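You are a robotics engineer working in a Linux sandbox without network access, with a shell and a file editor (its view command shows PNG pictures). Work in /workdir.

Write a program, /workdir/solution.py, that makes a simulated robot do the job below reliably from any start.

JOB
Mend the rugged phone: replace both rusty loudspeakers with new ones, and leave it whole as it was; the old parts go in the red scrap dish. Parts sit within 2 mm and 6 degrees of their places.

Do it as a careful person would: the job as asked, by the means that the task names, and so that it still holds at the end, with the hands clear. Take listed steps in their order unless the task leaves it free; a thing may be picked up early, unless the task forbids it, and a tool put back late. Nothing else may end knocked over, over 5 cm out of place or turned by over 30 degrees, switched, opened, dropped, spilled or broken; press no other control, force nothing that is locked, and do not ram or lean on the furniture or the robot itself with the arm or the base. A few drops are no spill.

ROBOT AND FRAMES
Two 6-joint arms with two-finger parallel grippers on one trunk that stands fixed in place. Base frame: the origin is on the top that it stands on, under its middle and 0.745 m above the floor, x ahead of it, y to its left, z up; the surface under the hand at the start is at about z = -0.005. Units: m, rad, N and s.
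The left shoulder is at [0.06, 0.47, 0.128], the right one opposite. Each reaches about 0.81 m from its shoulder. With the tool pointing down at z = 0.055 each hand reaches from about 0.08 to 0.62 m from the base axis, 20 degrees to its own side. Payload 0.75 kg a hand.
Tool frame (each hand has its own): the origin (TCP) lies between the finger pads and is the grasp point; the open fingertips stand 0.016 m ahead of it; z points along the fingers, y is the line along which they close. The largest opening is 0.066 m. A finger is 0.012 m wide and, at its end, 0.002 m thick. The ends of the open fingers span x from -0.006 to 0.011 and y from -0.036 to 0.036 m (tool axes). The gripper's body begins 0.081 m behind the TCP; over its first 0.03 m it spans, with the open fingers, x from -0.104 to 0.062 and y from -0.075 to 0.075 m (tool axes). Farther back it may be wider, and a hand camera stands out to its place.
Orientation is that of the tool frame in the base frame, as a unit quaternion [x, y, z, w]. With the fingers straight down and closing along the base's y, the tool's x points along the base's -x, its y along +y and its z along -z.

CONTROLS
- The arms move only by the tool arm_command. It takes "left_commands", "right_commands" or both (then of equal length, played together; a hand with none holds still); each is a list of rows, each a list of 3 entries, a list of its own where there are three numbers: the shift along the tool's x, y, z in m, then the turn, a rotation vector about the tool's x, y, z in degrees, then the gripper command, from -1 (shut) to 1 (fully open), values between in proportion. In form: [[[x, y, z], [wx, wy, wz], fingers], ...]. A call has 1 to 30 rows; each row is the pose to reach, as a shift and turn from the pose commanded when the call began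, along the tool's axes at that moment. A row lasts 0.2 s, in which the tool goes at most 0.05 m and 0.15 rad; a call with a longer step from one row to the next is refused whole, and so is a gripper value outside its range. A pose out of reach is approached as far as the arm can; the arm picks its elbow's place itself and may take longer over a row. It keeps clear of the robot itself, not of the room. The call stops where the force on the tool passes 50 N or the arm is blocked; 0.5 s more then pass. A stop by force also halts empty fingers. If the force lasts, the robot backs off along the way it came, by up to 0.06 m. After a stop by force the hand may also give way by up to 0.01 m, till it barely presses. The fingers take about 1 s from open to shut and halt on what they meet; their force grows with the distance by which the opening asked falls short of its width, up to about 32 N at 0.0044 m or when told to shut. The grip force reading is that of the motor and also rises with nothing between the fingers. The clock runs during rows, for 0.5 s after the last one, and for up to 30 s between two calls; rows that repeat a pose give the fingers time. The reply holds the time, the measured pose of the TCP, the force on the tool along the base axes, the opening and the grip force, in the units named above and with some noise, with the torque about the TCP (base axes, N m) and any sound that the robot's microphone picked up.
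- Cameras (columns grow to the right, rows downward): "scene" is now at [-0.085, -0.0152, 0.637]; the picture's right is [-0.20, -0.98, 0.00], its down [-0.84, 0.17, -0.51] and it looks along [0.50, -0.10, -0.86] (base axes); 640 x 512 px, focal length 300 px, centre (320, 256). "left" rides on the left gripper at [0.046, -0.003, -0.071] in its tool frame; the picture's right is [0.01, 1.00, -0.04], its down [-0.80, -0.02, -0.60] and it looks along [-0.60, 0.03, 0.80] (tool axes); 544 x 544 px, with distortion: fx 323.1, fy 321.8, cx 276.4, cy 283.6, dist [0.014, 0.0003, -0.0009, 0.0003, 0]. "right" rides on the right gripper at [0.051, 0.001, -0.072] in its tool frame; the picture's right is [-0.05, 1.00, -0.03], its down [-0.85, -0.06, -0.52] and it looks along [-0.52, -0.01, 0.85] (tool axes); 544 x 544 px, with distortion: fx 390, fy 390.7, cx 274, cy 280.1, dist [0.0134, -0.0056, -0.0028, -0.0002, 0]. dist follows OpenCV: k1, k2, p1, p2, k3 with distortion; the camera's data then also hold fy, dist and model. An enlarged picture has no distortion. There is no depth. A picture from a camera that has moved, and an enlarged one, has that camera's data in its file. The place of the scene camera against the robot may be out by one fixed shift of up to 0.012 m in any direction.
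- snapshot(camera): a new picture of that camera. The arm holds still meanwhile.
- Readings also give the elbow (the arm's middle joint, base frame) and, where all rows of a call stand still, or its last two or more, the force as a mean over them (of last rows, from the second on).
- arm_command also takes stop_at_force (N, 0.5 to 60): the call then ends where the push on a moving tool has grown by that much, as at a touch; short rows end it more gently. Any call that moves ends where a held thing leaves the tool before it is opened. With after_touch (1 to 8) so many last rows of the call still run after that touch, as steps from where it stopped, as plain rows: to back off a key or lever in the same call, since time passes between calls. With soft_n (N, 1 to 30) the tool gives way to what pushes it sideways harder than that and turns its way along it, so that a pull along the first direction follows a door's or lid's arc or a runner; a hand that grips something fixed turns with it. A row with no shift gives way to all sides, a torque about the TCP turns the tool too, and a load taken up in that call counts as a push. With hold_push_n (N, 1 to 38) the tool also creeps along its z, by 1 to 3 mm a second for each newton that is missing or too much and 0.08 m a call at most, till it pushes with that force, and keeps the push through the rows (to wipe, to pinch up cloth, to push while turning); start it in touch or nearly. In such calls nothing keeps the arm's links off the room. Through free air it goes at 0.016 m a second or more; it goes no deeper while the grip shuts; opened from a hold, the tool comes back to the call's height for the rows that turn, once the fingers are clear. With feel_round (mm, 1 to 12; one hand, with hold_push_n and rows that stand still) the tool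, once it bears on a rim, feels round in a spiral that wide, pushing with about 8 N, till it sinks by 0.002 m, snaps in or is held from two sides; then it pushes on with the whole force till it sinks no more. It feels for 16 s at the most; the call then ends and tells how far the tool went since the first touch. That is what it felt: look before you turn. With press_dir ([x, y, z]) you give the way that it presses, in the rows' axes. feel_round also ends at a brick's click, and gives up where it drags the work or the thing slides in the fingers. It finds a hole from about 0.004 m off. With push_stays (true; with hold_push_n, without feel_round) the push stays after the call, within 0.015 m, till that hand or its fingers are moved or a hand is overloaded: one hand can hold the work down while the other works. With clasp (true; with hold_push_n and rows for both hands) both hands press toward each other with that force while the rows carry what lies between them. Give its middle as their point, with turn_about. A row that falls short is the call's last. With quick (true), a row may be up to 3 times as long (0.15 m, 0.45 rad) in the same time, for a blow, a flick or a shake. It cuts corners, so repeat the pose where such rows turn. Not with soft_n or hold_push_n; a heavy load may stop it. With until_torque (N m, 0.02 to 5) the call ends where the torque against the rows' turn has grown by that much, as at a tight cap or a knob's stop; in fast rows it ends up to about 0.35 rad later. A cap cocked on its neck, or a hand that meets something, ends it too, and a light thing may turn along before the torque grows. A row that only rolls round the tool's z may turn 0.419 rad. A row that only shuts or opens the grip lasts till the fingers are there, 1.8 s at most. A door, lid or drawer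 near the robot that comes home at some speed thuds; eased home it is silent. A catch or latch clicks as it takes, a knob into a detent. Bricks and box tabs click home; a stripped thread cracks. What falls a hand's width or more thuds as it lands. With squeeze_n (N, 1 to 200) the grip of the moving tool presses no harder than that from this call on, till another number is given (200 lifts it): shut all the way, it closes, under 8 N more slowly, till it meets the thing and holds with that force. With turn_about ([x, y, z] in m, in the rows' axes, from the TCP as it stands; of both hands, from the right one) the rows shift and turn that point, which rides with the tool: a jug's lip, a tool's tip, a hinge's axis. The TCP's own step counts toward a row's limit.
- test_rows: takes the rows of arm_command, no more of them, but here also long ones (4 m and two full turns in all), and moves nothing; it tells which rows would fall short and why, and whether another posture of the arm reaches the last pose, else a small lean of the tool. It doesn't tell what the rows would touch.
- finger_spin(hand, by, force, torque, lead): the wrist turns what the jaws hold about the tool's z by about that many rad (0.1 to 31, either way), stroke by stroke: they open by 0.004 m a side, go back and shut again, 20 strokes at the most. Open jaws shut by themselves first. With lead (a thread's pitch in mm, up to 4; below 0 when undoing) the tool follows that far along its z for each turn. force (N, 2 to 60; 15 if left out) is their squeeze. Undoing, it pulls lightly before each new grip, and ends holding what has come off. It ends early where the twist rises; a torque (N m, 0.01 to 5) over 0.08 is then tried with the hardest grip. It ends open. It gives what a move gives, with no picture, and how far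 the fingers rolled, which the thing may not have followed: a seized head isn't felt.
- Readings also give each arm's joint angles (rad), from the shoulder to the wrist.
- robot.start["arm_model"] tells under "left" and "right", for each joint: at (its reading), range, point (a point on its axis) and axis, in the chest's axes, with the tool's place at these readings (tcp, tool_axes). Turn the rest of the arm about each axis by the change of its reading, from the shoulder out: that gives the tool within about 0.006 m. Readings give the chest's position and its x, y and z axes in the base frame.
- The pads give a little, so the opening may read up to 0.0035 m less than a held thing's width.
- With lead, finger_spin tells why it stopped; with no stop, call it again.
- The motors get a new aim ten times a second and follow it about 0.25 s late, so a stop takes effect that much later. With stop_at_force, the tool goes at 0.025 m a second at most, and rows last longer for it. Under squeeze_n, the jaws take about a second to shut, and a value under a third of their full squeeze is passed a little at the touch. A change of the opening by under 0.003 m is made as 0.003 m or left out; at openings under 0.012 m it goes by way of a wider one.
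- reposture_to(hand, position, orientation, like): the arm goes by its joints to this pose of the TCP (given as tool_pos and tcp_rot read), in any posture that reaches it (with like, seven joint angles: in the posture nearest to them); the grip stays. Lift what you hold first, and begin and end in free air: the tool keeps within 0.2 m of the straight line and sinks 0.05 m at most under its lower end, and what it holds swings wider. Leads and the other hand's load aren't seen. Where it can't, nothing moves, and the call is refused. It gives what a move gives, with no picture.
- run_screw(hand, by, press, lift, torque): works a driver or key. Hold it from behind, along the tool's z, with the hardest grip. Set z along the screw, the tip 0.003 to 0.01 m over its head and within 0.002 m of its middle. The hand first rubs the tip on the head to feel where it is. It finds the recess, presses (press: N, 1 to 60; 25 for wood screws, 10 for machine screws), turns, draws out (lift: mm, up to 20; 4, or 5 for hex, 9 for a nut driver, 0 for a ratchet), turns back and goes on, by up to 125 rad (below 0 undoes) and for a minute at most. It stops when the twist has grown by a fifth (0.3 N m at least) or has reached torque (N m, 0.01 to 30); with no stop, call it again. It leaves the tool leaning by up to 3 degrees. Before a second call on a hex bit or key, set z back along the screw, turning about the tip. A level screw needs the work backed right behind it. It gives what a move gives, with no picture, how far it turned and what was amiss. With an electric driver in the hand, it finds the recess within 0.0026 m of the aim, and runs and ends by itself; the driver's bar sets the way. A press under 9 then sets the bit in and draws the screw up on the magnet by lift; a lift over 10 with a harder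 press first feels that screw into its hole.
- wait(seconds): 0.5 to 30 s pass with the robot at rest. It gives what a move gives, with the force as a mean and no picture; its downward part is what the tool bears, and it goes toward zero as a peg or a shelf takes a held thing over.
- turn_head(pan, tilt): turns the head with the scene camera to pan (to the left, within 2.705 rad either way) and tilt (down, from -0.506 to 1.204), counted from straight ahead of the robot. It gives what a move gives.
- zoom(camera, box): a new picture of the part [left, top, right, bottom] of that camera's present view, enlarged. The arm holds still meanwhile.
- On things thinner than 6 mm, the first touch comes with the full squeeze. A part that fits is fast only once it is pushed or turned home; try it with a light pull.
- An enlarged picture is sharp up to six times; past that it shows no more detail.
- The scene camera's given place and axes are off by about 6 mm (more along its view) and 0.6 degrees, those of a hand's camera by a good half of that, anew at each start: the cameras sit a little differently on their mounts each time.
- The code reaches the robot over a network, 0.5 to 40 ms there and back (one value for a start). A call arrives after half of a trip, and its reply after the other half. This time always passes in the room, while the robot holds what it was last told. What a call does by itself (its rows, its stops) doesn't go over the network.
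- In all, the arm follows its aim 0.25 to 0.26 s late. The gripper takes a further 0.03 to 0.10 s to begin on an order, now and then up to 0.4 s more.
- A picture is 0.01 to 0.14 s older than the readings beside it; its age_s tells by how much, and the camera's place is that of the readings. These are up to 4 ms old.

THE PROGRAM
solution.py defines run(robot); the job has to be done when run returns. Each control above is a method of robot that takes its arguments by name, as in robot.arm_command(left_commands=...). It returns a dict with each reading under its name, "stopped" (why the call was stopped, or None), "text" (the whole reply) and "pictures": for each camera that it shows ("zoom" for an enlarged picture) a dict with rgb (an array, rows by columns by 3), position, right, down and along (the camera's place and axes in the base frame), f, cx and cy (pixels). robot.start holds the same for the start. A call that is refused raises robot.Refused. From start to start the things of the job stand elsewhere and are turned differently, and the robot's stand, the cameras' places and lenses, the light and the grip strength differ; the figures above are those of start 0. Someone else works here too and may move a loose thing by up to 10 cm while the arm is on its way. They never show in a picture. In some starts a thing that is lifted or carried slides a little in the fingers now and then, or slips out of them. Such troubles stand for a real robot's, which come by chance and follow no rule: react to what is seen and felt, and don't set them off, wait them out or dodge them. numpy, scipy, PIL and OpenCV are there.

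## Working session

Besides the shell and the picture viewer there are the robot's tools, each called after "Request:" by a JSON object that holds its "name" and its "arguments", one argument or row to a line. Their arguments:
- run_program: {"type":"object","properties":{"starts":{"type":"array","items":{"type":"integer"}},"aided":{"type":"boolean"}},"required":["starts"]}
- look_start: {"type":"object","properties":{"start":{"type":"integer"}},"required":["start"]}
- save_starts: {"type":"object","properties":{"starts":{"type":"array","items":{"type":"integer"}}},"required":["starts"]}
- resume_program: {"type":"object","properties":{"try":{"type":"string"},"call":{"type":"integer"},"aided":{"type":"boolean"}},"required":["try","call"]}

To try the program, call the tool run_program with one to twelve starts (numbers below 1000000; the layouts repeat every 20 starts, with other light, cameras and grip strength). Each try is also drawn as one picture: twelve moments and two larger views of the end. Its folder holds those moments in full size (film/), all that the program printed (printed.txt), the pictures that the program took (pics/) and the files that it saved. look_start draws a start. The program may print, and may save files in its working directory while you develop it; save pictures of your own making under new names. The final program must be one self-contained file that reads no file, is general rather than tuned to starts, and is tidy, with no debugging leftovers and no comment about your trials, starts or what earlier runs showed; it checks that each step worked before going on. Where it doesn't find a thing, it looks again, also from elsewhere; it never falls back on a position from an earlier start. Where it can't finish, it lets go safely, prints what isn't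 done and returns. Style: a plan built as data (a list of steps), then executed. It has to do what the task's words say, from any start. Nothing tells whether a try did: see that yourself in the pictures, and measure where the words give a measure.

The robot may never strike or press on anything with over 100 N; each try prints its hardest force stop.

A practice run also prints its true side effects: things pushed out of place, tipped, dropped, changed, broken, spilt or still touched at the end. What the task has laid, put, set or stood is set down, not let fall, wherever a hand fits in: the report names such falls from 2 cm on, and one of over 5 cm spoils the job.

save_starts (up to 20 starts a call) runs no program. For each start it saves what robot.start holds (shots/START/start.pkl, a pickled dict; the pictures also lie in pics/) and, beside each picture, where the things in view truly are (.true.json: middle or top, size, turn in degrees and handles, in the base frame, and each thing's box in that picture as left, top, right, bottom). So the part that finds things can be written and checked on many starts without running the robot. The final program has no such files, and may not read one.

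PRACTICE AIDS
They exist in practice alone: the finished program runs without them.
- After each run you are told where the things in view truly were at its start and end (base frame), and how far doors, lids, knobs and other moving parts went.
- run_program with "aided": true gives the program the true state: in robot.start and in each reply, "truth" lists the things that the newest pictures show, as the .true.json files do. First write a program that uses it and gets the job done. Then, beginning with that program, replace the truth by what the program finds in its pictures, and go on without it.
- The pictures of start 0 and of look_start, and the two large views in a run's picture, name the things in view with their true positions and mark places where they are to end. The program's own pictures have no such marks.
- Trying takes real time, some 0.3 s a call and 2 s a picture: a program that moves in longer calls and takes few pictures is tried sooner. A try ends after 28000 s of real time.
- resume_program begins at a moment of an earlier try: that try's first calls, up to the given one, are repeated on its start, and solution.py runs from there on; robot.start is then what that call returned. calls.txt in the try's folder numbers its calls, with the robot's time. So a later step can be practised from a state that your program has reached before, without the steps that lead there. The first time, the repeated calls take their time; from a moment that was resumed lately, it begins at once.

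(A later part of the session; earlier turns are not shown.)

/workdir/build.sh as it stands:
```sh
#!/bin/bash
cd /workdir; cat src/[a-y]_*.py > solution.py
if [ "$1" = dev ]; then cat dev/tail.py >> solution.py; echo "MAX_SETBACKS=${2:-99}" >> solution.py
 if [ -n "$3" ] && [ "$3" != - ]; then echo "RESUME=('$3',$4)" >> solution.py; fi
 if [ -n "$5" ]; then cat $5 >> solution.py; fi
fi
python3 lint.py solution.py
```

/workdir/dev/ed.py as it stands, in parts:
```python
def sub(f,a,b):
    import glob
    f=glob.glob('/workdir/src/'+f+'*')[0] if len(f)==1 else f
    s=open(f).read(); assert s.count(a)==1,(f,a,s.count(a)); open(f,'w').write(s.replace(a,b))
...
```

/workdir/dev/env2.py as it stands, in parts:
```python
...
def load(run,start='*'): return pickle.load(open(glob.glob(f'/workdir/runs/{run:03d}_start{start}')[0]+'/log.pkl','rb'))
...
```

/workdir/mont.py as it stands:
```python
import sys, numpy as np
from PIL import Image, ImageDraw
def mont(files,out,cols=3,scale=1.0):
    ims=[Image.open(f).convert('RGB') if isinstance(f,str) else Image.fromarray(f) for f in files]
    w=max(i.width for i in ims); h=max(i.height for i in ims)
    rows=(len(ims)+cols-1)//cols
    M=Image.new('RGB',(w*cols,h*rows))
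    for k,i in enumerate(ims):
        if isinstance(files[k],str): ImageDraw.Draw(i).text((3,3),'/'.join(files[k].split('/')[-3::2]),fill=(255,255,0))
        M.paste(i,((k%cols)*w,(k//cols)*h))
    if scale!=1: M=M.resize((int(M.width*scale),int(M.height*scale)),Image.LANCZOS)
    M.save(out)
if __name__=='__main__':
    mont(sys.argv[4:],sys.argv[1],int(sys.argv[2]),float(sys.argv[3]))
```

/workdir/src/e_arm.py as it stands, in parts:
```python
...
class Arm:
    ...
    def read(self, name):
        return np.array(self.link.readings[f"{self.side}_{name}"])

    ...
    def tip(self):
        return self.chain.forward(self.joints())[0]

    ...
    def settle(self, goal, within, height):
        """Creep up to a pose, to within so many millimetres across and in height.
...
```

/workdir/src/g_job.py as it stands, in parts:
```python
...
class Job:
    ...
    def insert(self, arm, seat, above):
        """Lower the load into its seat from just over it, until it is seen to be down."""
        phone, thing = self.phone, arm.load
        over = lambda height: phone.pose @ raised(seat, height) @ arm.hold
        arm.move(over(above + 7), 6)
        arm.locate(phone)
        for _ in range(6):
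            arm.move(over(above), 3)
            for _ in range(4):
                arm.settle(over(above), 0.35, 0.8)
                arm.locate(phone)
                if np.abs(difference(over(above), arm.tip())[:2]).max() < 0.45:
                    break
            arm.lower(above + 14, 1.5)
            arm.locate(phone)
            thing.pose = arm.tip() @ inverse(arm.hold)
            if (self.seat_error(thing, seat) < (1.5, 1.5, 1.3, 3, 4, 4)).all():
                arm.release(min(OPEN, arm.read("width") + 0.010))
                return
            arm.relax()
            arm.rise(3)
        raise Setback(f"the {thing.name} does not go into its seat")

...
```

```bash
cd /workdir && cat src/f_scene.py && cat dev/tail.py
```

```text
# -------------------------------------------------------------- scene camera

class Scene:
    """Finds things and free room on the bench, with the arms out of the way."""

    MIDDLE = nudge(280, 70)

    def __init__(self, link):
        self.link, self.overview = link, None
        link.call("turn_head", pan=0.05, tilt=1.1)

    def refresh(self):
        self.overview = View(self.link.call("snapshot", camera="scene")["pictures"]["scene"])

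    def close_up(self, T, radius):
        """An enlarged view of so many millimetres round a pose."""
        point = apply(inverse(self.overview.pose), T[:3, 3])
        size = np.array(self.overview.clear.shape[::-1])
        half = np.minimum(radius * MM * self.overview.focal[0] / point[2] * size / size[1], size / 2)
        middle = np.clip(self.overview.project(point), half, size - half)
        box = np.r_[middle - half, middle + half].tolist()
        return View(self.link.call("zoom", camera="scene", box=box)["pictures"]["zoom"])

    def candidates(self, thing):
        """Likely poses of a thing: where it was, then from ever closer views of the bench."""
        if thing.pose is not None:
            yield levelled(thing.pose)
        tiles = [(nudge(x, y), 130) for y, x in product((-110, 110, -330, 330), (170, 390))]
        for middle, radius in tiles if thing.shape.half[0] < 20 else [(self.MIDDLE, 450)]:
            view = self.close_up(middle, radius)
            for T in view.spot(inverse(view.pose) @ middle, thing.shape, thing.scale, radius * MM,
                               range(0, 360, 10), 4):
                if thing.measure(view, view.pose @ T, 8)[1] > 0.4:
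                    yield view.pose @ T

    def confirm(self, thing, guess, others=()):
        """Measure a thing near a guess in a close-up, leaving out the places of others."""
        view = self.close_up(guess, thing.shape.half[0] * 0.7 + 60)
        for other in others:
            view.hide(apply(inverse(view.pose) @ other.seen, other.shape.block * 0.8 * MM))
        return thing.measure(view, guess, 35, range(-30, 31, 6), (10, 10, 20, 1, 1, 10))

    def ground(self, T, level):
        """Slide a pose along the line of sight to a height; also give the ratio of distances."""
        eye = self.overview.pose[:3, 3]
        ratio = (level * MM - eye[2]) / (T[2, 3] - eye[2])
        return levelled(pose(T[:3, :3], eye + ratio * (T[:3, 3] - eye))), ratio

    def room(self, things):
        """A function that tells for points how many millimetres of plain top lie round them."""
        cell, half = 2.5, np.array([110, 200])
        plan, shown = self.overview.plan(inverse(self.overview.pose) @ self.MIDDLE, half, cell * MM)
        shade = np.log(cv2.GaussianBlur(plan, (0, 0), 1) + 20)
        steps = np.linalg.norm(np.gradient(shade, axis=(0, 1)), axis=(0, 3))
        plain = (shown & (steps < 0.05) & (plan.max(2) > 0.5 * np.median(plan))).astype(np.uint8)
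        cells = lambda points: np.round(apply(inverse(self.MIDDLE), points)[..., :2] / MM / cell
                                        + half).astype(np.int32)
        for thing in things:
            corners = apply(thing.seen, thing.shape.block * thing.scale * MM)
            cv2.fillConvexPoly(plain, cv2.convexHull(cells(corners)), 0)
        plain[[0, -1]] = plain[:, [0, -1]] = 0
        clearance = cv2.distanceTransform(plain, cv2.DIST_L2, 5).T * cell
        return lambda points: clearance[tuple(np.clip(cells(points), 0, 2 * half).T)]




# ---- dev logging
import pickle, traceback, time as _time
np.set_printoptions(precision=1,suppress=True,linewidth=250)
_LOG=[]; _TR=[]; _state={'setbacks':0}
def _tr(*a): _TR.append(f'{len(_LOG)-1} '+' '.join(str(x) for x in a))
def _slim(r):
    d={k:v for k,v in r.items() if k!='pictures'}
    d['pictures']={c:{**{k:v for k,v in p.items() if k!='rgb'},'jpg':cv2.imencode('.jpg',np.ascontiguousarray(p['rgb'][...,::-1]),[1,96,cv2.IMWRITE_JPEG_SAMPLING_FACTOR,0x111111])[1]} for c,p in r['pictures'].items()}
    return d
_call=Link.call
def _c(self,control,**kw):
    r=_call(self,control,**kw); _LOG.append((control,kw,_slim(r)))
    ex=[l for l in r['text'].split('\n') if l.startswith('heard') or 'short' in l]
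    if ex or r['stopped']: _tr('!!',ex,r['stopped'] or '')
    return r
Link.call=_c
_vi=View.__init__
def _v(self,p): _vi(self,p); self.idx=len(_LOG)-1
View.__init__=_v
_MEAS=[]; _m=Thing.measure
def _mm(self,view,guess,span,*a,**kw):
    T,q=_m(self,view,guess,span,*a,**kw); sh=[k for k,v in globals().items() if v is self.shape][0]
    _MEAS.append(dict(idx=view.idx,shape=sh,scale=self.scale,cam=view.pose.copy(),guess=guess.copy(),T=T.copy(),q=q,span=span,a=a,kw=kw,clear=np.packbits(view.clear)))
    _tr('    m%d'%(len(_MEAS)-1),_LOG[view.idx][1].get('camera'),sh,round(q,2),difference(guess,T)); return T,q
Thing.measure=_mm
def _wrap(cls,name,post=None,pre=False):
    f=getattr(cls,name)
    def g(self,*a,**kw):
        n=len(_LOG)
        if pre: _tr('==' if pre==2 else '-',name,*[getattr(x,'side',None) or getattr(x,'name',None) or (x if np.isscalar(x) else '') for x in a])
        r=f(self,*a,**kw)
        if post: _tr('  ',name,post(self,n,r,*a))
        return r
    setattr(cls,name,g)
def _zf(s,n,r,*a): return ' '.join(f"{l[2][s.side+'_tool_pos'][2]*1e3:.1f}/{l[2][s.side+'_ft_force'][2]:.0f}" for l in _LOG[n:])
STEPS='get_ready open_phone scrap fit_speaker close_phone'.split()
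for n_ in STEPS: _wrap(Job,n_,pre=2)
for n_ in 'pick_up lay_down insert press_home pin'.split(): _wrap(Job,n_,pre=1)
_wrap(Arm,'lower',_zf); _wrap(Arm,'press',_zf); _wrap(Job,'pull',lambda s,n,r,a,f:f'{r} '+_zf(a,n,r))
_wrap(Arm,'settle',lambda s,n,r,g,*a:f'{len(_LOG)-n} {(s.tip()-g)[:3,3]*1e3} {difference(g,s.tip())[3:]}')
_wrap(Arm,'grasp',lambda s,n,r,t,h:f"w {s.read('width')} of {2*t.shape.half[1]*t.scale:.1f} hold {difference(h,s.hold)} lean {np.degrees(np.arccos(-h[2,2])):.0f} q {s.joints()}")
_wrap(Arm,'calibrate',lambda s,n,r:f'{r} {s.mount[:3,3]*1e3}')
_wrap(Job,'resize',lambda s,n,r,k:round(float(k),4))
_wrap(Job,'seat_error',lambda s,n,r,t,seat:difference(s.phone.pose@seat,t.pose))
class _Abort(BaseException): pass
_si=Setback.__init__
def _s(self,*a):
    _si(self,*a); _tr('SETBACK',*a); _state['setbacks']+=1
    if _state['setbacks']>MAX_SETBACKS: _tr([f.name for f in traceback.extract_stack(limit=9) if f.name!='g']); raise _Abort()
Setback.__init__=_s
import io
_STATES={}; RESUME=None; experiment=None
class _P(pickle.Pickler):
    def persistent_id(self,o):
        if isinstance(o,Shape): return [k for k,v in globals().items() if v is o][0]
        if isinstance(o,type) and globals().get(o.__name__) is o: return o.__name__
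        if o is _state.get('robot'): return 'robot'
        if isinstance(o,View): return 'none'
class _U(pickle.Unpickler):
    def persistent_load(self,k): return _state['robot'] if k=='robot' else globals().get(k)
def _keep(name):
    f=getattr(Job,name)
    def g(self,*a):
        if _state.get('skip'):
            if _state['skip'][0]!=(name,a): return True
            old=_U(io.BytesIO(_state.pop('skip')[1])).load()
            for o,n in [(old,self)]+list(zip(old.arms,self.arms))+list(zip(old.parts+[old.dish],self.parts+[self.dish])):
                for k,v in n.__dict__.items(): o.__dict__.setdefault(k,v)
            self.__dict__=old.__dict__
            if experiment: experiment(self); raise _Done()
        self.link.readings={k:v for k,v in self.link.readings.items() if k!='pictures'}
        b=io.BytesIO(); _P(b).dump(self); _STATES[len(_LOG)-1]=((name,a),b.getvalue())
        return f(self,*a)
    setattr(Job,name,g)
for n_ in STEPS: _keep(n_)
class _Done(BaseException): pass
_run=run
def run(robot):
    _state['robot']=robot
    if RESUME:
        S=pickle.load(open(f'/workdir/runs/{RESUME[0]}/states.pkl','rb')); _state['skip']=S[RESUME[1]]
        robot.start.update({**S['start'],**robot.start}); _LOG.extend([('old',{},{'pictures':{}})]*RESUME[1])
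    _STATES['start']={k:v for k,v in robot.start.items() if k!='pictures'}
    _LOG.append(('start',{},_slim(robot.start)))
    try: _run(robot)
    except _Abort: print('aborted')
    except _Done: pass
    finally:
        for n,o in (('log',_LOG),('meas',_MEAS),('states',_STATES)): pickle.dump(o,open(n+'.pkl','wb'))
        open('trace.txt','w').write('\n'.join(_TR)+'\n')
```

```bash
cd /workdir && cat tr dev/ed.py ov.py mv.py; ls runs | tail -12; ls runs/030*; cat shots/0/pics/*scene*.true.json | head -80
```

```text
#!/bin/bash
# tr RUN START [from-pattern] : compact trace
f=$(ls -d /workdir/runs/$(printf %03d $1)_start$2)/trace.txt
sed -n "/${3:-.}/,\$p" $f | sed 's/ bias .*//; s/  */ /g; s/\[ /[/; s/-0\. /0 /g; s/0\. /0 /g' | cut -c1-${W:-170}
def sub(f,a,b):
    import glob
    f=glob.glob('/workdir/src/'+f+'*')[0] if len(f)==1 else f
    s=open(f).read(); assert s.count(a)==1,(f,a,s.count(a)); open(f,'w').write(s.replace(a,b))
def span(f,a,b,new):
    import glob
    f=glob.glob('/workdir/src/'+f+'*')[0] if len(f)==1 else f
    s=open(f).read(); assert s.count(a)==1,(f,a,s.count(a)); i=s.index(a); j=s.index(b,i+1) if b else len(s); open(f,'w').write(s[:i]+new+s[j:])
exec(open('/workdir/dev/env2.py').read())
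ims=[]
for a in sys.argv[1:]:
    run,st,ks=a.split(':'); L=load(int(run),st); M=meas(int(run),st)
    for k in map(int,ks.split(',')):
        m=M[k]; v,t=mview(L,m); T=inverse(v.pose)@m['T']; sm=t.shape.half[0]<20 and v.focal[0]<500
        im=overlay(v,T,t.shape.edges(T,t.scale,True),3 if sm else 1,500 if sm else None); cv2.putText(im,f'{st}:{k}',(5,25),0,.8,(255,255,0),2); ims.append(im)
mont(ims,'tmp/a.png',3 if len(ims)!=4 else 2,.9)
# mv.py RUN START cols scale m-indices (or pN for plain log picture): overlay of logged measurements
exec(open('/workdir/dev/env2.py').read())
run,st=int(sys.argv[1]),sys.argv[2]; L=load(run,st); M=meas(run,st); ims=[]
for a in sys.argv[5:]:
    if a[0]=='p': im=pic(L,int(a[1:]))['rgb']
    else:
        m=M[int(a)]; v,t=mview(L,m); T=inverse(v.pose)@m['T']; small=t.shape.half[0]<20; im=overlay(v,T,t.shape.edges(T,t.scale,True),2 if small else 1,544 if small else None)
    cv2.putText(im,a,(5,25),0,.8,(255,255,0),2); ims.append(im)
mont(ims,'/workdir/tmp/a.png',int(sys.argv[3]),float(sys.argv[4]))
023_start3
024_start0
024_start20
024_start3
025_start20
025_start3
026_start20
027_start20
028_start20
029_start20
029_start3
030_start20
calls.txt
film
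film.png
log.pkl
meas.pkl
pics
printed.txt
solution.py
states.pkl
trace.txt
{"time_s": 0.0, "things": [{"name": "clamped rugged phone", "centre": [0.229, 0.09, 0.017], "size": [0.177, 0.084, 0.032], "yaw": -114.0, "tilt": 0, "foot_top_z": [0.001, 0.033], "box": [200, 262, 285, 310]}, {"name": "new loudspeaker", "centre": [0.225, -0.119, 0.011], "size": [0.02, 0.03, 0.008], "yaw": -96.0, "tilt": 0, "foot_top_z": [0.007, 0.016], "box": [327, 263, 336, 277]}, {"name": "new loudspeaker", "centre": [0.142, -0.109, 0.011], "size": [0.02, 0.03, 0.008], "yaw": -79.0, "tilt": 0, "foot_top_z": [0.007, 0.016], "box": [329, 295, 342, 311]}, {"name": "phone back cover", "centre": [0.229, 0.09, 0.032], "size": [0.129, 0.058, 0.012], "yaw": -114.0, "tilt": 0, "foot_top_z": [0.026, 0.038], "box": [209, 263, 272, 299]}, {"name": "red scrap dish", "top": [0.138, -0.189, 0.004], "size": [0.089, 0.089], "yaw": -99.0}, {"name": "rugged phone leaflet", "centre": [0.449, 0.006, 0.125], "size": [0.413, 0.189, 0.261], "yaw": -88.0, "tilt": 0, "foot_top_z": [-0.005, 0.256], "box": [144, 100, 351, 253]}, {"name": "phone job board", "centre": [0.198, 0.017, 0.001], "size": [0.558, 0.249, 0.013], "yaw": -91.0, "tilt": 0, "foot_top_z": [-0.005, 0.007], "box": [146, 232, 408, 370]}, {"name": "red scrap dish", "centre": [0.138, -0.189, 0.008], "size": [0.097, 0.097, 0.015], "yaw": -99.0, "tilt": 0, "foot_top_z": [0.001, 0.016], "box": [347, 277, 395, 321]}]}
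```

```bash
cd /workdir && ./build.sh dev 2 030_start20 328 && python3 -c "
import pickle
S=pickle.load(open('runs/030_start20/states.pkl','rb')); print({k:(v[0] if k!='start' else '') for k,v in S.items()})"; cat dev/env2.py; tail -3 runs/030_start20/calls.txt | cut -c1-200
```

```text
{'start': '', 157: ('scrap', (2,)), 164: ('fit_speaker', (0,)), 241: ('fit_speaker', (0,)), 246: ('fit_speaker', (1,)), 322: ('fit_speaker', (1,)), 328: ('close_phone', ()), 350: ('close_phone', ())}
import sys,glob,json,pickle,os,time; sys.path[:0]=['/workdir']
for f in sorted(glob.glob('/workdir/src/[a-y]_*.py')): exec(compile(open(f).read(),f,'exec'))
from mont import mont
np.set_printoptions(precision=2,suppress=True,linewidth=200)
def load(run,start='*'): return pickle.load(open(glob.glob(f'/workdir/runs/{run:03d}_start{start}')[0]+'/log.pkl','rb'))
def pic(L,i):
    p=list(L[i][2]['pictures'].values())[0]
    return p if 'rgb' in p else {**p,'rgb':cv2.imdecode(p['jpg'],1)[...,::-1].copy()}
def meas(run,start='*'): return pickle.load(open(glob.glob(f'/workdir/runs/{run:03d}_start{start}')[0]+'/meas.pkl','rb'))
def mview(L,m):
    v=view(L,m['idx']); v.pose=m['cam']; v.clear=np.unpackbits(m['clear']).reshape(v.clear.shape); t=Thing('x',globals()[m['shape']]); t.scale=m['scale']; return v,t
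def view(L,i):
    v=View(pic(L,i)); v.rgb=pic(L,i)['rgb']; return v
if os.path.exists('/workdir/tmp/a.png'): os.remove('/workdir/tmp/a.png')
def lastr(L,i):
    while 'left_tool_pos' not in L[i][2]: i-=1
    return L[i][2]
def truths(r,name): return [pose(turn(UP*np.radians(t['yaw'])),t['centre'][:2]+t['foot_top_z'][:1]) for t in r['truth'] if t['name']==name and 'centre' in t]
def overlay(v,T,E,k=2,crop=None,col=(0,255,0)):
    im=cv2.resize((255*(v.rgb/255.)**.7).astype(np.uint8),None,fx=k,fy=k,interpolation=cv2.INTER_CUBIC)
    uv,n,off,c=v.trace(T,E,2); sh=v.shows(uv)
    for p,o,cc in zip((uv[sh]+.5)*k-.5,off[sh],c[sh]):
        cv2.circle(im,(int(p[0]*8),int(p[1]*8)),10,col if abs(o)<1 and cc>4 else (255,0,255),-1,cv2.LINE_AA,3)
    if crop:
        c=np.clip(((uv[sh].min(0)+uv[sh].max(0))/2*k).astype(int)-crop//2,0,None) if sh.any() else (0,0); im=im[c[1]:c[1]+crop,c[0]:c[0]+crop]
    return np.ascontiguousarray(im)
357 310.9 s arm_command
358 311.8 s arm_command
359 311.8 s snapshot
```

Request:
{"name": "resume_program", "arguments": {
  "try": "030_start20",
  "call": 328,
  "aided": true
}}

```text
start 20: the program ran to its end; ended at 340 s after 73 calls; force stops 0; side effects: none; picture: runs/031_start20/film.png
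truly, at the start (base frame, m): clamped rugged phone middle [0.229, 0.09, 0.017], turned -114.0 degrees; new loudspeaker middle [0.225, -0.119, 0.011], turned -96.0 degrees; new loudspeaker middle [0.142, -0.109, 0.011], turned -79.0 degrees; phone back cover middle [0.229, 0.09, 0.032], turned -114.0 degrees; red scrap dish top [0.138, -0.189, 0.004], turned -99.0 degrees; rugged phone leaflet middle [0.449, 0.006, 0.125], turned -88.0 degrees; phone job board middle [0.198, 0.017, 0.001], turned -91.0 degrees; red scrap dish middle [0.138, -0.189, 0.008], turned -99.0 degrees
truly, at the end (base frame, m): clamped rugged phone middle [0.229, 0.09, 0.017], turned -114.0 degrees; phone back cover middle [0.229, 0.09, 0.032], turned -114.0 degrees; rusty loudspeaker middle [0.141, -0.174, 0.008], turned -100.0 degrees; rusty loudspeaker middle [0.136, -0.206, 0.008], turned 80.0 degrees; red scrap dish top [0.138, -0.189, 0.004], turned -99.0 degrees; red scrap dish middle [0.138, -0.189, 0.008], turned -99.0 degrees; lead box middle [0.068, -0.657, 0.034], turned -37.0 degrees; wrapped phone middle [0.202, -0.758, 0.003], turned -10.0 degrees; phone job board middle [0.199, 0.016, 0.001], turned -91.0 degrees; teal mailer left inner wall middle [0.008, -0.732, -0.004], turned to 0.0 degrees (shut 90.0, open 0.0); teal mailer left lid wing middle [0.176, -0.813, -0.004], turned to 0.0 degrees (shut 90.0, open 0.0); rugged phone leaflet middle [0.449, 0.006, 0.125], turned -88.0 degrees; teal mailer left back ear middle [0.09, -0.803, -0.004], turned to 0.0 degrees (shut 90.0, open 0.0); teal mailer left wall top middle [0.007, -0.762, -0.004], turned to 0.0 degrees (shut 90.0, open 0.0)
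truly, parts that move: teal mailer left inner wall turns from 90 (shut) to 0 (open) degrees: 0 at the start, 0 to 0 on the way, 0 at the end; teal mailer left lid wing turns from 90 (shut) to 0 (open) degrees: 0 at the start, 0 to 0 on the way, 0 at the end; teal mailer left back ear turns from 90 (shut) to 0 (open) degrees: 0 at the start, 0 to 0 on the way, 0 at the end; teal mailer left wall top turns from 90 (shut) to 0 (open) degrees: 0 at the start, 0 to 0 on the way, 0 at the end
The phone is mended.
```

```bash
cd /workdir && W=260 ./tr 31 20
```

```text
328 == close_phone
330 m0 scene OPEN_PHONE 0.86 [3.1 -3.8 9.1 -0.1 0 0 ]
331 m1 scene COVER 1.0 [-0.6 0.7 -1.3 -0.1 0 0 ]
331 - pick_up left cover 
334 m2 left COVER 1.0 [1.8 -6.1 -10.4 -2.3 -2.1 0.7]
336 m3 left COVER 1.0 [0.8 0.2 0.5 -0.2 0 -0.2]
337 settle 0 [-0.5 -1.1 0.7] [-0.2 -0.2 -0.3]
338 m4 left COVER 1.0 [0.1 0 0.1 0 0 0 ]
341 settle 2 [0.3 -0.4 -0.4] [ 0.1 -0.3 0.4]
342 m5 left COVER 1.0 [-0.2 0.6 0.2 0 0 0 ]
343 grasp w 0.0573 of 58.3 hold [-0.6 -0.3 0.5 0.1 -0.3 0.5] lean 0 q [0.1 -0.2 2.6 0 0.8 -1.3]
345 m6 left COVER 1.0 [0.3 -0.2 0.1 -0.1 -0.1 0 ]
349 m7 left COVER 1.0 [-0.1 0 0.1 0 0 0 ]
349 m8 left OPEN_PHONE 0.94 [-2.9 -3. 8.6 0 1.8 0.6]
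349 - insert left 5
351 m9 left COVER 1.0 [0 0 0 0 0 0.]
351 m10 left OPEN_PHONE 0.93 [0.1 0.3 0.1 0.1 0.1 0 ]
364 settle 12 [-0.2 0.4 0.3] [0.5 0.3 -0.1]
365 m11 left COVER 1.0 [0 0 -0.1 0 0 0 ]
365 m12 left OPEN_PHONE 0.94 [0 0.1 -0.2 0 0.1 0 ]
367 settle 2 [-0.1 0.1 0.2] [0.4 0 -0.1]
368 m13 left COVER 1.0 [0 0 0 0 0 0.]
368 m14 left OPEN_PHONE 0.95 [0 0.1 0 0 -0.1 0 ]
373 lower 48.5/1 46.7/1 46.4/3 46.2/6 46.2/8
374 m15 left COVER 1.0 [0 0 0 0 0 -0.]
374 m16 left OPEN_PHONE 0.97 [-0.3 -0.5 0.2 0.1 0 0 ]
374 seat_error [0.5 0.3 0.9 -0.3 -0.1 0.1]
376 - press_home left cover 36
378 settle 0 [0.5 0.6 -0.5] [ 0.2 -0.1 0.1]
379 m17 left SHUT_PHONE 0.9 [0.3 0 1.2 -0.3 0.1 0.1]
383 lower 56.0/2 54.9/4 54.8/7
385 !! ['heard: snap'] 
391 press 54.7/8 54.0/11 54.1/15 54.1/20 54.1/22 54.1/29 54.1/32 54.1/37
395 m18 left SHUT_PHONE 1.0 [-0.9 0.2 -1.2 0.3 -0.1 0 ]
395 m19 left COVER 1.0 [0 0 0 0 0 0.]
395 seat_error [0 0 0 0 0 0.]
395 == close_phone
400 m20 scene SHUT_PHONE 0.82 [6.2 -1.1 7.1 -0.2 0.1 -0.6]
401 m21 scene COVER 1.0 [6.1 -2.1 8.1 0 -0.2 -0.7]
```

View /workdir/runs/031_start20/film.png

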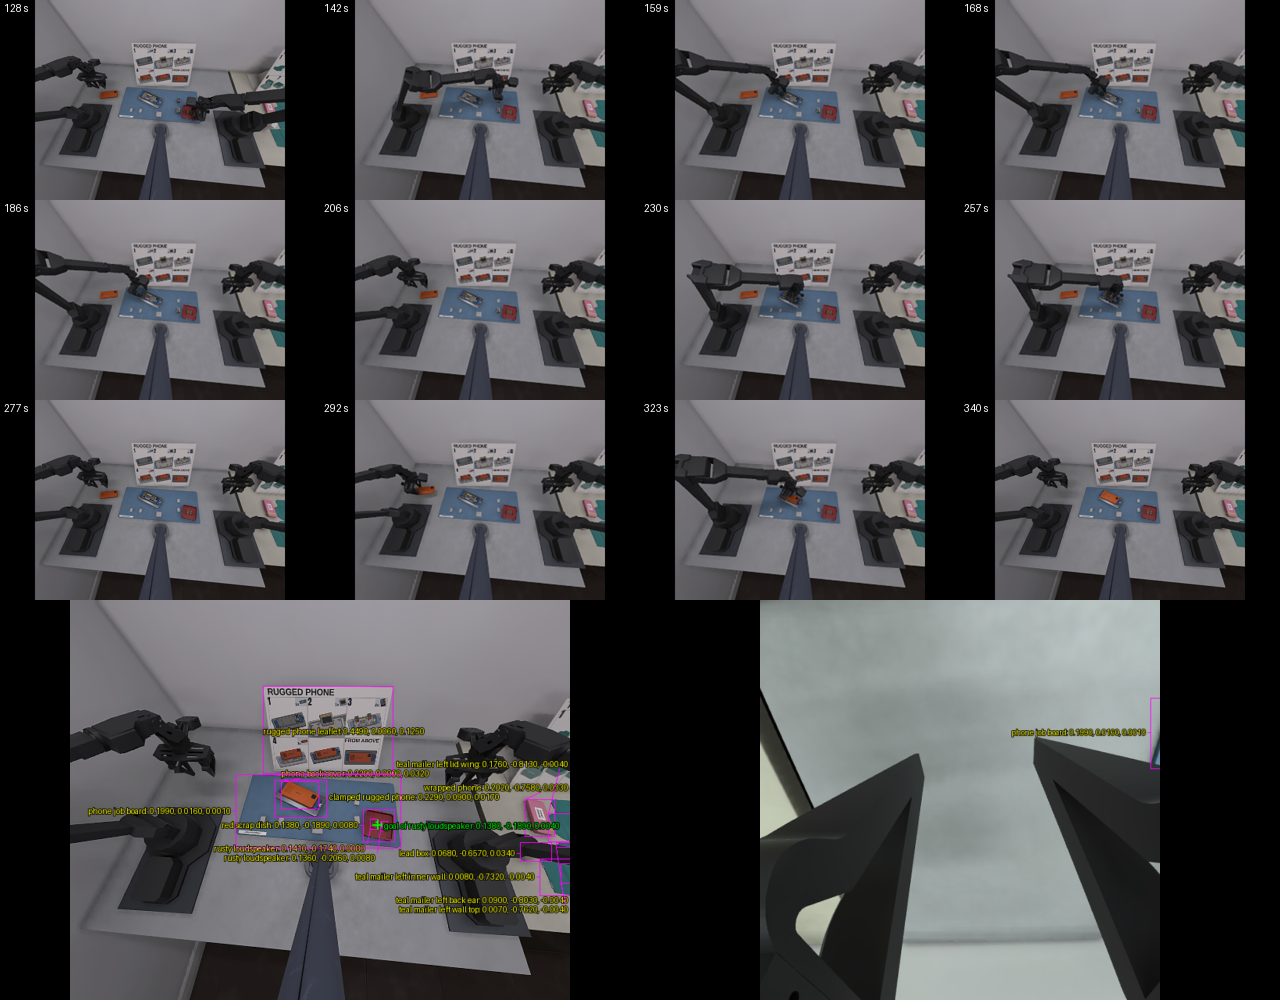

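```bash
cd /workdir
python3 - <<'E'
exec(open('dev/ed.py').read())
sub('g',"arm.settle(over(above), 0.35, 0.8)","arm.settle(over(above), 0.45, 1.1)")
sub('g',"arm.tip())[:2]).max() < 0.45:","arm.tip())[:2]).max() < 0.55:")
E
./build.sh dev 4
```

```text
(no output)
```

Request:
{"name": "run_program", "arguments": {
  "starts": [0,1,2,3,4,5],
  "aided": true
}}

```text
start 0: the program ran to its end; ended at 362 s after 399 calls; force stops 0; side effects: none; picture: runs/032_start0/film.png
truly, at the start (base frame, m): clamped rugged phone middle [0.229, 0.09, 0.017], turned -114.0 degrees; new loudspeaker middle [0.225, -0.119, 0.011], turned -96.0 degrees; new loudspeaker middle [0.142, -0.109, 0.011], turned -79.0 degrees; phone back cover middle [0.229, 0.09, 0.032], turned -114.0 degrees; red scrap dish top [0.138, -0.189, 0.004], turned -99.0 degrees; rugged phone leaflet middle [0.449, 0.006, 0.125], turned -88.0 degrees; phone job board middle [0.198, 0.017, 0.001], turned -91.0 degrees; red scrap dish middle [0.138, -0.189, 0.008], turned -99.0 degrees
truly, at the end (base frame, m): clamped rugged phone middle [0.229, 0.089, 0.017], turned -114.0 degrees; phone back cover middle [0.229, 0.089, 0.032], turned -114.0 degrees; rusty loudspeaker middle [0.141, -0.172, 0.008], turned -99.0 degrees; rusty loudspeaker middle [0.137, -0.207, 0.008], turned 80.0 degrees; red scrap dish top [0.138, -0.19, 0.004], turned -99.0 degrees; red scrap dish middle [0.138, -0.19, 0.008], turned -99.0 degrees; lead box middle [0.068, -0.657, 0.034], turned -37.0 degrees; wrapped phone middle [0.202, -0.758, 0.003], turned -10.0 degrees; phone job board middle [0.198, 0.016, 0.001], turned -91.0 degrees; rugged phone leaflet middle [0.449, 0.006, 0.125],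 turned -88.0 degrees
truly, parts that move: teal mailer left inner wall turns from 90 (shut) to 0 (open) degrees: 0 at the start, 0 to 0 on the way, 0 at the end; teal mailer left lid wing turns from 90 (shut) to 0 (open) degrees: 0 at the start, 0 to 0 on the way, 0 at the end; teal mailer left back ear turns from 90 (shut) to 0 (open) degrees: 0 at the start, 0 to 0 on the way, 0 at the end; teal mailer left wall top turns from 90 (shut) to 0 (open) degrees: 0 at the start, 0 to 0 on the way, 0 at the end
The phone is mended.

start 1: the program ran to its end; ended at 238 s after 257 calls; force stops 0; side effects: the hand isn't clear of mend rusty; picture: runs/032_start1/film.png
truly, at the start (base frame, m): clamped rugged phone middle [0.352, 0.022, 0.02], turned -104.0 degrees; new loudspeaker middle [0.355, -0.095, 0.016], turned 85.0 degrees; new loudspeaker middle [0.278, -0.096, 0.016], turned 94.0 degrees; phone back cover middle [0.352, 0.022, 0.035], turned -104.0 degrees; red scrap dish top [0.288, -0.189, 0.008], turned -52.0 degrees; phone job board middle [0.322, 0.05, 0.005], turned -90.0 degrees; red scrap dish middle [0.288, -0.189, 0.012], turned -52.0 degrees; rugged phone leaflet middle [0.579, 0.036, 0.124], turned -87.0 degrees
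truly, at the end (base frame, m): clamped rugged phone middle [0.352, 0.023, 0.02], turned -103.0 degrees; rugged phone battery middle [0.354, 0.035, 0.032], turned -103.0 degrees; new loudspeaker middle [0.355, -0.095, 0.016], turned 85.0 degrees; new loudspeaker middle [0.278, -0.095, 0.016], turned 94.0 degrees; phone back cover middle [0.241, -0.331, 0.004], turned 164.0 degrees; rusty loudspeaker middle [0.363, 0.067, 0.033], turned -103.0 degrees; rusty loudspeaker middle [0.347, 0.003, 0.033], turned 77.0 degrees; red scrap dish top [0.288, -0.189, 0.008], turned -52.0 degrees; phone job board middle [0.322, 0.05, 0.005], turned -90.0 degrees; rugged phone leaflet middle [0.579, 0.036, 0.124], turned -87.0 degrees; red scrap dish middle [0.288, -0.189, 0.012], turned -52.0 degrees
truly, parts that move: teal mailer left inner wall turns from 90 (shut) to 0 (open) degrees: 0 at the start, 0 to 0 on the way, 0 at the end; teal mailer left wall top turns from 90 (shut) to 0 (open) degrees: 0 at the start, 0 to 0 on the way, 0 at the end; teal mailer left back ear turns from 90 (shut) to 0 (open) degrees: 0 at the start, 0 to 0 on the way, 0 at the end; teal mailer left outer wall turns from 90 (shut) to 0 (open) degrees: -0 at the start, -0 to -0 on the way, -0 at the end; teal mailer left lid wing turns from 90 (shut) to 0 (open) degrees: 0 at the start, 0 to 0 on the way, 0 at the end
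Trying again to put the first rusty loudspeaker in the dish: the fingers missed the rusty loudspeaker.
Trying again to put the first rusty loudspeaker in the dish: the fingers missed the rusty loudspeaker.
Trying again to put the first rusty loudspeaker in the dish: the fingers missed the rusty loudspeaker.
Trying again to put the first rusty loudspeaker in the dish: the fingers missed the rusty loudspeaker.
aborted

start 2: the program ran to its end; ended at 437 s after 478 calls; force stops 0; side effects: none; picture: runs/032_start2/film.png
truly, at the start (base frame, m): clamped rugged phone middle [0.25, 0.103, 0.022], turned -88.0 degrees; new loudspeaker middle [0.319, -0.108, 0.017], turned -86.0 degrees; new loudspeaker middle [0.25, -0.119, 0.017], turned -77.0 degrees; phone back cover middle [0.25, 0.103, 0.038], turned -88.0 degrees; red scrap dish top [0.303, -0.205, 0.009], turned 104.0 degrees; phone job board middle [0.269, 0.018, 0.006], turned -81.0 degrees; red scrap dish middle [0.303, -0.205, 0.013], turned 104.0 degrees; rugged phone leaflet middle [0.521, 0.105, 0.122], turned -81.0 degrees
truly, at the end (base frame, m): clamped rugged phone middle [0.25, 0.102, 0.022], turned -88.0 degrees; phone back cover middle [0.25, 0.102, 0.038], turned -88.0 degrees; rusty loudspeaker middle [0.3, -0.19, 0.014], turned -76.0 degrees; rusty loudspeaker middle [0.307, -0.221, 0.014], turned 104.0 degrees; red scrap dish top [0.303, -0.205, 0.009], turned 104.0 degrees; red scrap dish middle [0.303, -0.205, 0.013], turned 104.0 degrees; lead box middle [0.165, -0.688, 0.01], turned 38.0 degrees; wrapped phone middle [0.346, -0.717, 0.008], turned 4.0 degrees; teal mailer left inner wall middle [0.181, -0.766, 0.001], turned to 0.0 degrees (shut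 90.0, open 0.0); phone job board middle [0.269, 0.018, 0.006], turned -81.0 degrees; rugged phone leaflet middle [0.521, 0.105, 0.122], turned -81.0 degrees; teal mailer left wall top middle [0.184, -0.797, 0.001], turned to 0.0 degrees (shut 90.0, open 0.0); teal mailer left back ear middle [0.271, -0.827, 0.001], turned to 0.0 degrees (shut 90.0, open 0.0)
truly, parts that move: teal mailer left inner wall turns from 90 (shut) to 0 (open) degrees: 0 at the start, 0 to 0 on the way, 0 at the end; teal mailer left wall top turns from 90 (shut) to 0 (open) degrees: 0 at the start, 0 to 0 on the way, 0 at the end; teal mailer left back ear turns from 90 (shut) to 0 (open) degrees: 0 at the start, 0 to 0 on the way, 0 at the end
The phone is mended.

start 3: the program ran to its end; ended at 159 s after 194 calls; force stops 0; side effects: none; picture: runs/032_start3/film.png
truly, at the start (base frame, m): clamped rugged phone middle [0.259, 0.112, 0.018], turned -71.0 degrees; new loudspeaker middle [0.288, -0.026, 0.013], turned -81.0 degrees; new loudspeaker middle [0.221, -0.043, 0.013], turned -72.0 degrees; phone back cover middle [0.259, 0.112, 0.032], turned -71.0 degrees; red scrap dish top [0.269, -0.135, 0.007], turned -124.0 degrees; red scrap dish middle [0.269, -0.135, 0.011], turned -124.0 degrees; phone job board middle [0.228, 0.093, 0.003], turned -76.0 degrees; rugged phone leaflet middle [0.492, 0.094, 0.121], turned -82.0 degrees
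truly, at the end (base frame, m): clamped rugged phone middle [0.259, 0.112, 0.018], turned -70.0 degrees; rugged phone battery middle [0.255, 0.123, 0.03], turned -70.0 degrees; new loudspeaker middle [0.288, -0.026, 0.013], turned -81.0 degrees; new loudspeaker middle [0.221, -0.043, 0.013], turned -72.0 degrees; phone back cover middle [0.211, -0.284, 0.003], turned 178.0 degrees; rusty loudspeaker middle [0.209, -0.076, 0.007], turned -74.0 degrees; rusty loudspeaker middle [0.266, 0.093, 0.03], turned 110.0 degrees; red scrap dish top [0.269, -0.135, 0.007], turned -124.0 degrees; lead box middle [0.211, -0.607, 0.041], turned -76.0 degrees; red scrap dish middle [0.269, -0.135, 0.011], turned -124.0 degrees; wrapped phone middle [0.32, -0.647, 0.006], turned 55.0 degrees; teal mailer left inner wall middle [0.179, -0.696, -0.002], turned to 0.0 degrees (shut 90.0, open 0.0); phone job board middle [0.228, 0.093, 0.003], turned -76.0 degrees; teal mailer left lid wing middle [0.358, -0.749, -0.002], turned to 0.0 degrees (shut 90.0, open 0.0); rugged phone leaflet middle [0.492, 0.094, 0.121], turned -82.0 degrees
truly, parts that move: teal mailer left inner wall turns from 90 (shut) to 0 (open) degrees: 0 at the start, 0 to 0 on the way, 0 at the end; teal mailer left back ear turns from 90 (shut) to 0 (open) degrees: 0 at the start, 0 to 0 on the way, 0 at the end; teal mailer left lid wing turns from 90 (shut) to 0 (open) degrees: 0 at the start, 0 to 0 on the way, 0 at the end
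Trying again to put the first rusty loudspeaker in the dish: stopped in row 6 (right hand): the held thing left the tool; the commanded pose is now the measured one.
Trying again to put the first rusty loudspeaker in the dish: the rusty loudspeaker is nowhere to be seen.
Trying again to put the first rusty loudspeaker in the dish: the rusty loudspeaker is nowhere to be seen.
Trying again to put the first rusty loudspeaker in the dish: the rusty loudspeaker is nowhere to be seen.
aborted

start 4: the program ran to its end; ended at 521 s after 569 calls; force stops 0; side effects: mend cover is still touched; picture: runs/032_start4/film.png
truly, at the start (base frame, m): clamped rugged phone middle [0.305, 0.106, 0.023], turned -105.0 degrees; new loudspeaker middle [0.282, -0.094, 0.018], turned -102.0 degrees; new loudspeaker middle [0.204, -0.08, 0.018], turned 94.0 degrees; phone back cover middle [0.305, 0.106, 0.039], turned -105.0 degrees; red scrap dish top [0.282, -0.206, 0.01], turned 88.0 degrees; red scrap dish middle [0.282, -0.206, 0.014], turned 88.0 degrees; phone job board middle [0.268, 0.052, 0.006], turned -97.0 degrees; rugged phone leaflet middle [0.519, 0.045, 0.125], turned -98.0 degrees
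truly, at the end (base frame, m): clamped rugged phone middle [0.305, 0.106, 0.023], turned -105.0 degrees; rugged phone battery middle [0.309, 0.119, 0.037], turned -105.0 degrees; new loudspeaker middle [0.299, 0.084, 0.037], turned 75.0 degrees; new loudspeaker middle [0.319, 0.155, 0.037], turned -105.0 degrees; phone back cover middle [0.32, 0.112, 0.068], turned -106.0 degrees; rusty loudspeaker middle [0.282, -0.191, 0.014], turned -92.0 degrees; rusty loudspeaker middle [0.282, -0.224, 0.014], turned 88.0 degrees; red scrap dish top [0.282, -0.206, 0.01], turned 88.0 degrees; phone job board middle [0.268, 0.052, 0.006], turned -97.0 degrees; rugged phone leaflet middle [0.519, 0.045, 0.125], turned -98.0 degrees; red scrap dish middle [0.282, -0.206, 0.014], turned 88.0 degrees; lead box middle [0.084, -0.623, 0.009], turned 51.0 degrees; wrapped phone middle [0.174, -0.693, 0.007], turned -10.0 degrees; teal mailer left inner wall middle [0.002, -0.703, 0.0], turned to 0.0 degrees (shut 90.0, open 0.0); teal mailer left lid wing middle [0.161, -0.803, 0.0], turned to 0.0 degrees (shut 90.0, open 0.0); teal mailer left wall top middle [-0.002, -0.733, 0.0], turned to 0.0 degrees (shut 90.0, open 0.0)
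truly, parts that move: teal mailer left inner wall turns from 90 (shut) to 0 (open) degrees: 0 at the start, 0 to 0 on the way, 0 at the end; teal mailer left lid wing turns from 90 (shut) to 0 (open) degrees: 0 at the start, 0 to 0 on the way, 0 at the end; teal mailer left wall top turns from 90 (shut) to 0 (open) degrees: 0 at the start, 0 to 0 on the way, 0 at the end; teal mailer left back ear turns from 90 (shut) to 0 (open) degrees: 0 at the start, 0 to 0 on the way, 0 at the end
Trying again to put the second rusty loudspeaker in the dish: the fingers missed the rusty loudspeaker.
Trying again to put the cover back: the phone is not where it was.
Trying again to put the cover back: the phone is not where it was.
Trying again to put the cover back: the phone is not where it was.
aborted

start 5: the program ran to its end; ended at 363 s after 396 calls; force stops 0; side effects: none; picture: runs/032_start5/film.png
truly, at the start (base frame, m): clamped rugged phone middle [0.344, 0.058, 0.018], turned -109.0 degrees; new loudspeaker middle [0.275, -0.153, 0.012], turned -111.0 degrees; new loudspeaker middle [0.207, -0.133, 0.012], turned -102.0 degrees; phone back cover middle [0.344, 0.058, 0.033], turned -109.0 degrees; red scrap dish top [0.181, -0.2, 0.005], turned -100.0 degrees; rugged phone leaflet middle [0.479, -0.221, 0.122], turned -105.0 degrees; phone job board middle [0.284, -0.015, 0.002], turned -106.0 degrees; red scrap dish middle [0.181, -0.2, 0.01], turned -100.0 degrees
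truly, at the end (base frame, m): clamped rugged phone middle [0.343, 0.058, 0.018], turned -108.0 degrees; rugged phone battery middle [0.347, 0.07, 0.031], turned -108.0 degrees; new loudspeaker middle [0.358, 0.103, 0.031], turned -108.0 degrees; new loudspeaker middle [0.337, 0.036, 0.032], turned 74.0 degrees; phone back cover middle [0.231, -0.342, 0.002], turned 159.0 degrees; rusty loudspeaker middle [0.197, -0.204, 0.01], turned 170.0 degrees; rusty loudspeaker middle [0.164, -0.196, 0.01], turned -10.0 degrees; red scrap dish top [0.181, -0.2, 0.005], turned -100.0 degrees; red scrap dish middle [0.181, -0.2, 0.01], turned -100.0 degrees; rugged phone leaflet middle [0.479, -0.221, 0.122], turned -105.0 degrees; phone job board middle [0.284, -0.015, 0.002], turned -106.0 degrees; wrapped phone middle [0.069, -0.793, 0.004], turned -17.0 degrees
Trying again to put the first rusty loudspeaker in the dish: stopped in row 6 (right hand): the held thing left the tool; the commanded pose is now the measured one.
Trying again to fit the first new loudspeaker: stopped in row 6 (right hand): the held thing left the tool; the commanded pose is now the measured one.
Trying again to fit the second new loudspeaker: stopped in row 4 (right hand): the held thing left the tool; the commanded pose is now the measured one.
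Trying again to fit the second new loudspeaker: stopped in row 4 (left hand): the held thing left the tool; the commanded pose is now the measured one.
aborted
```

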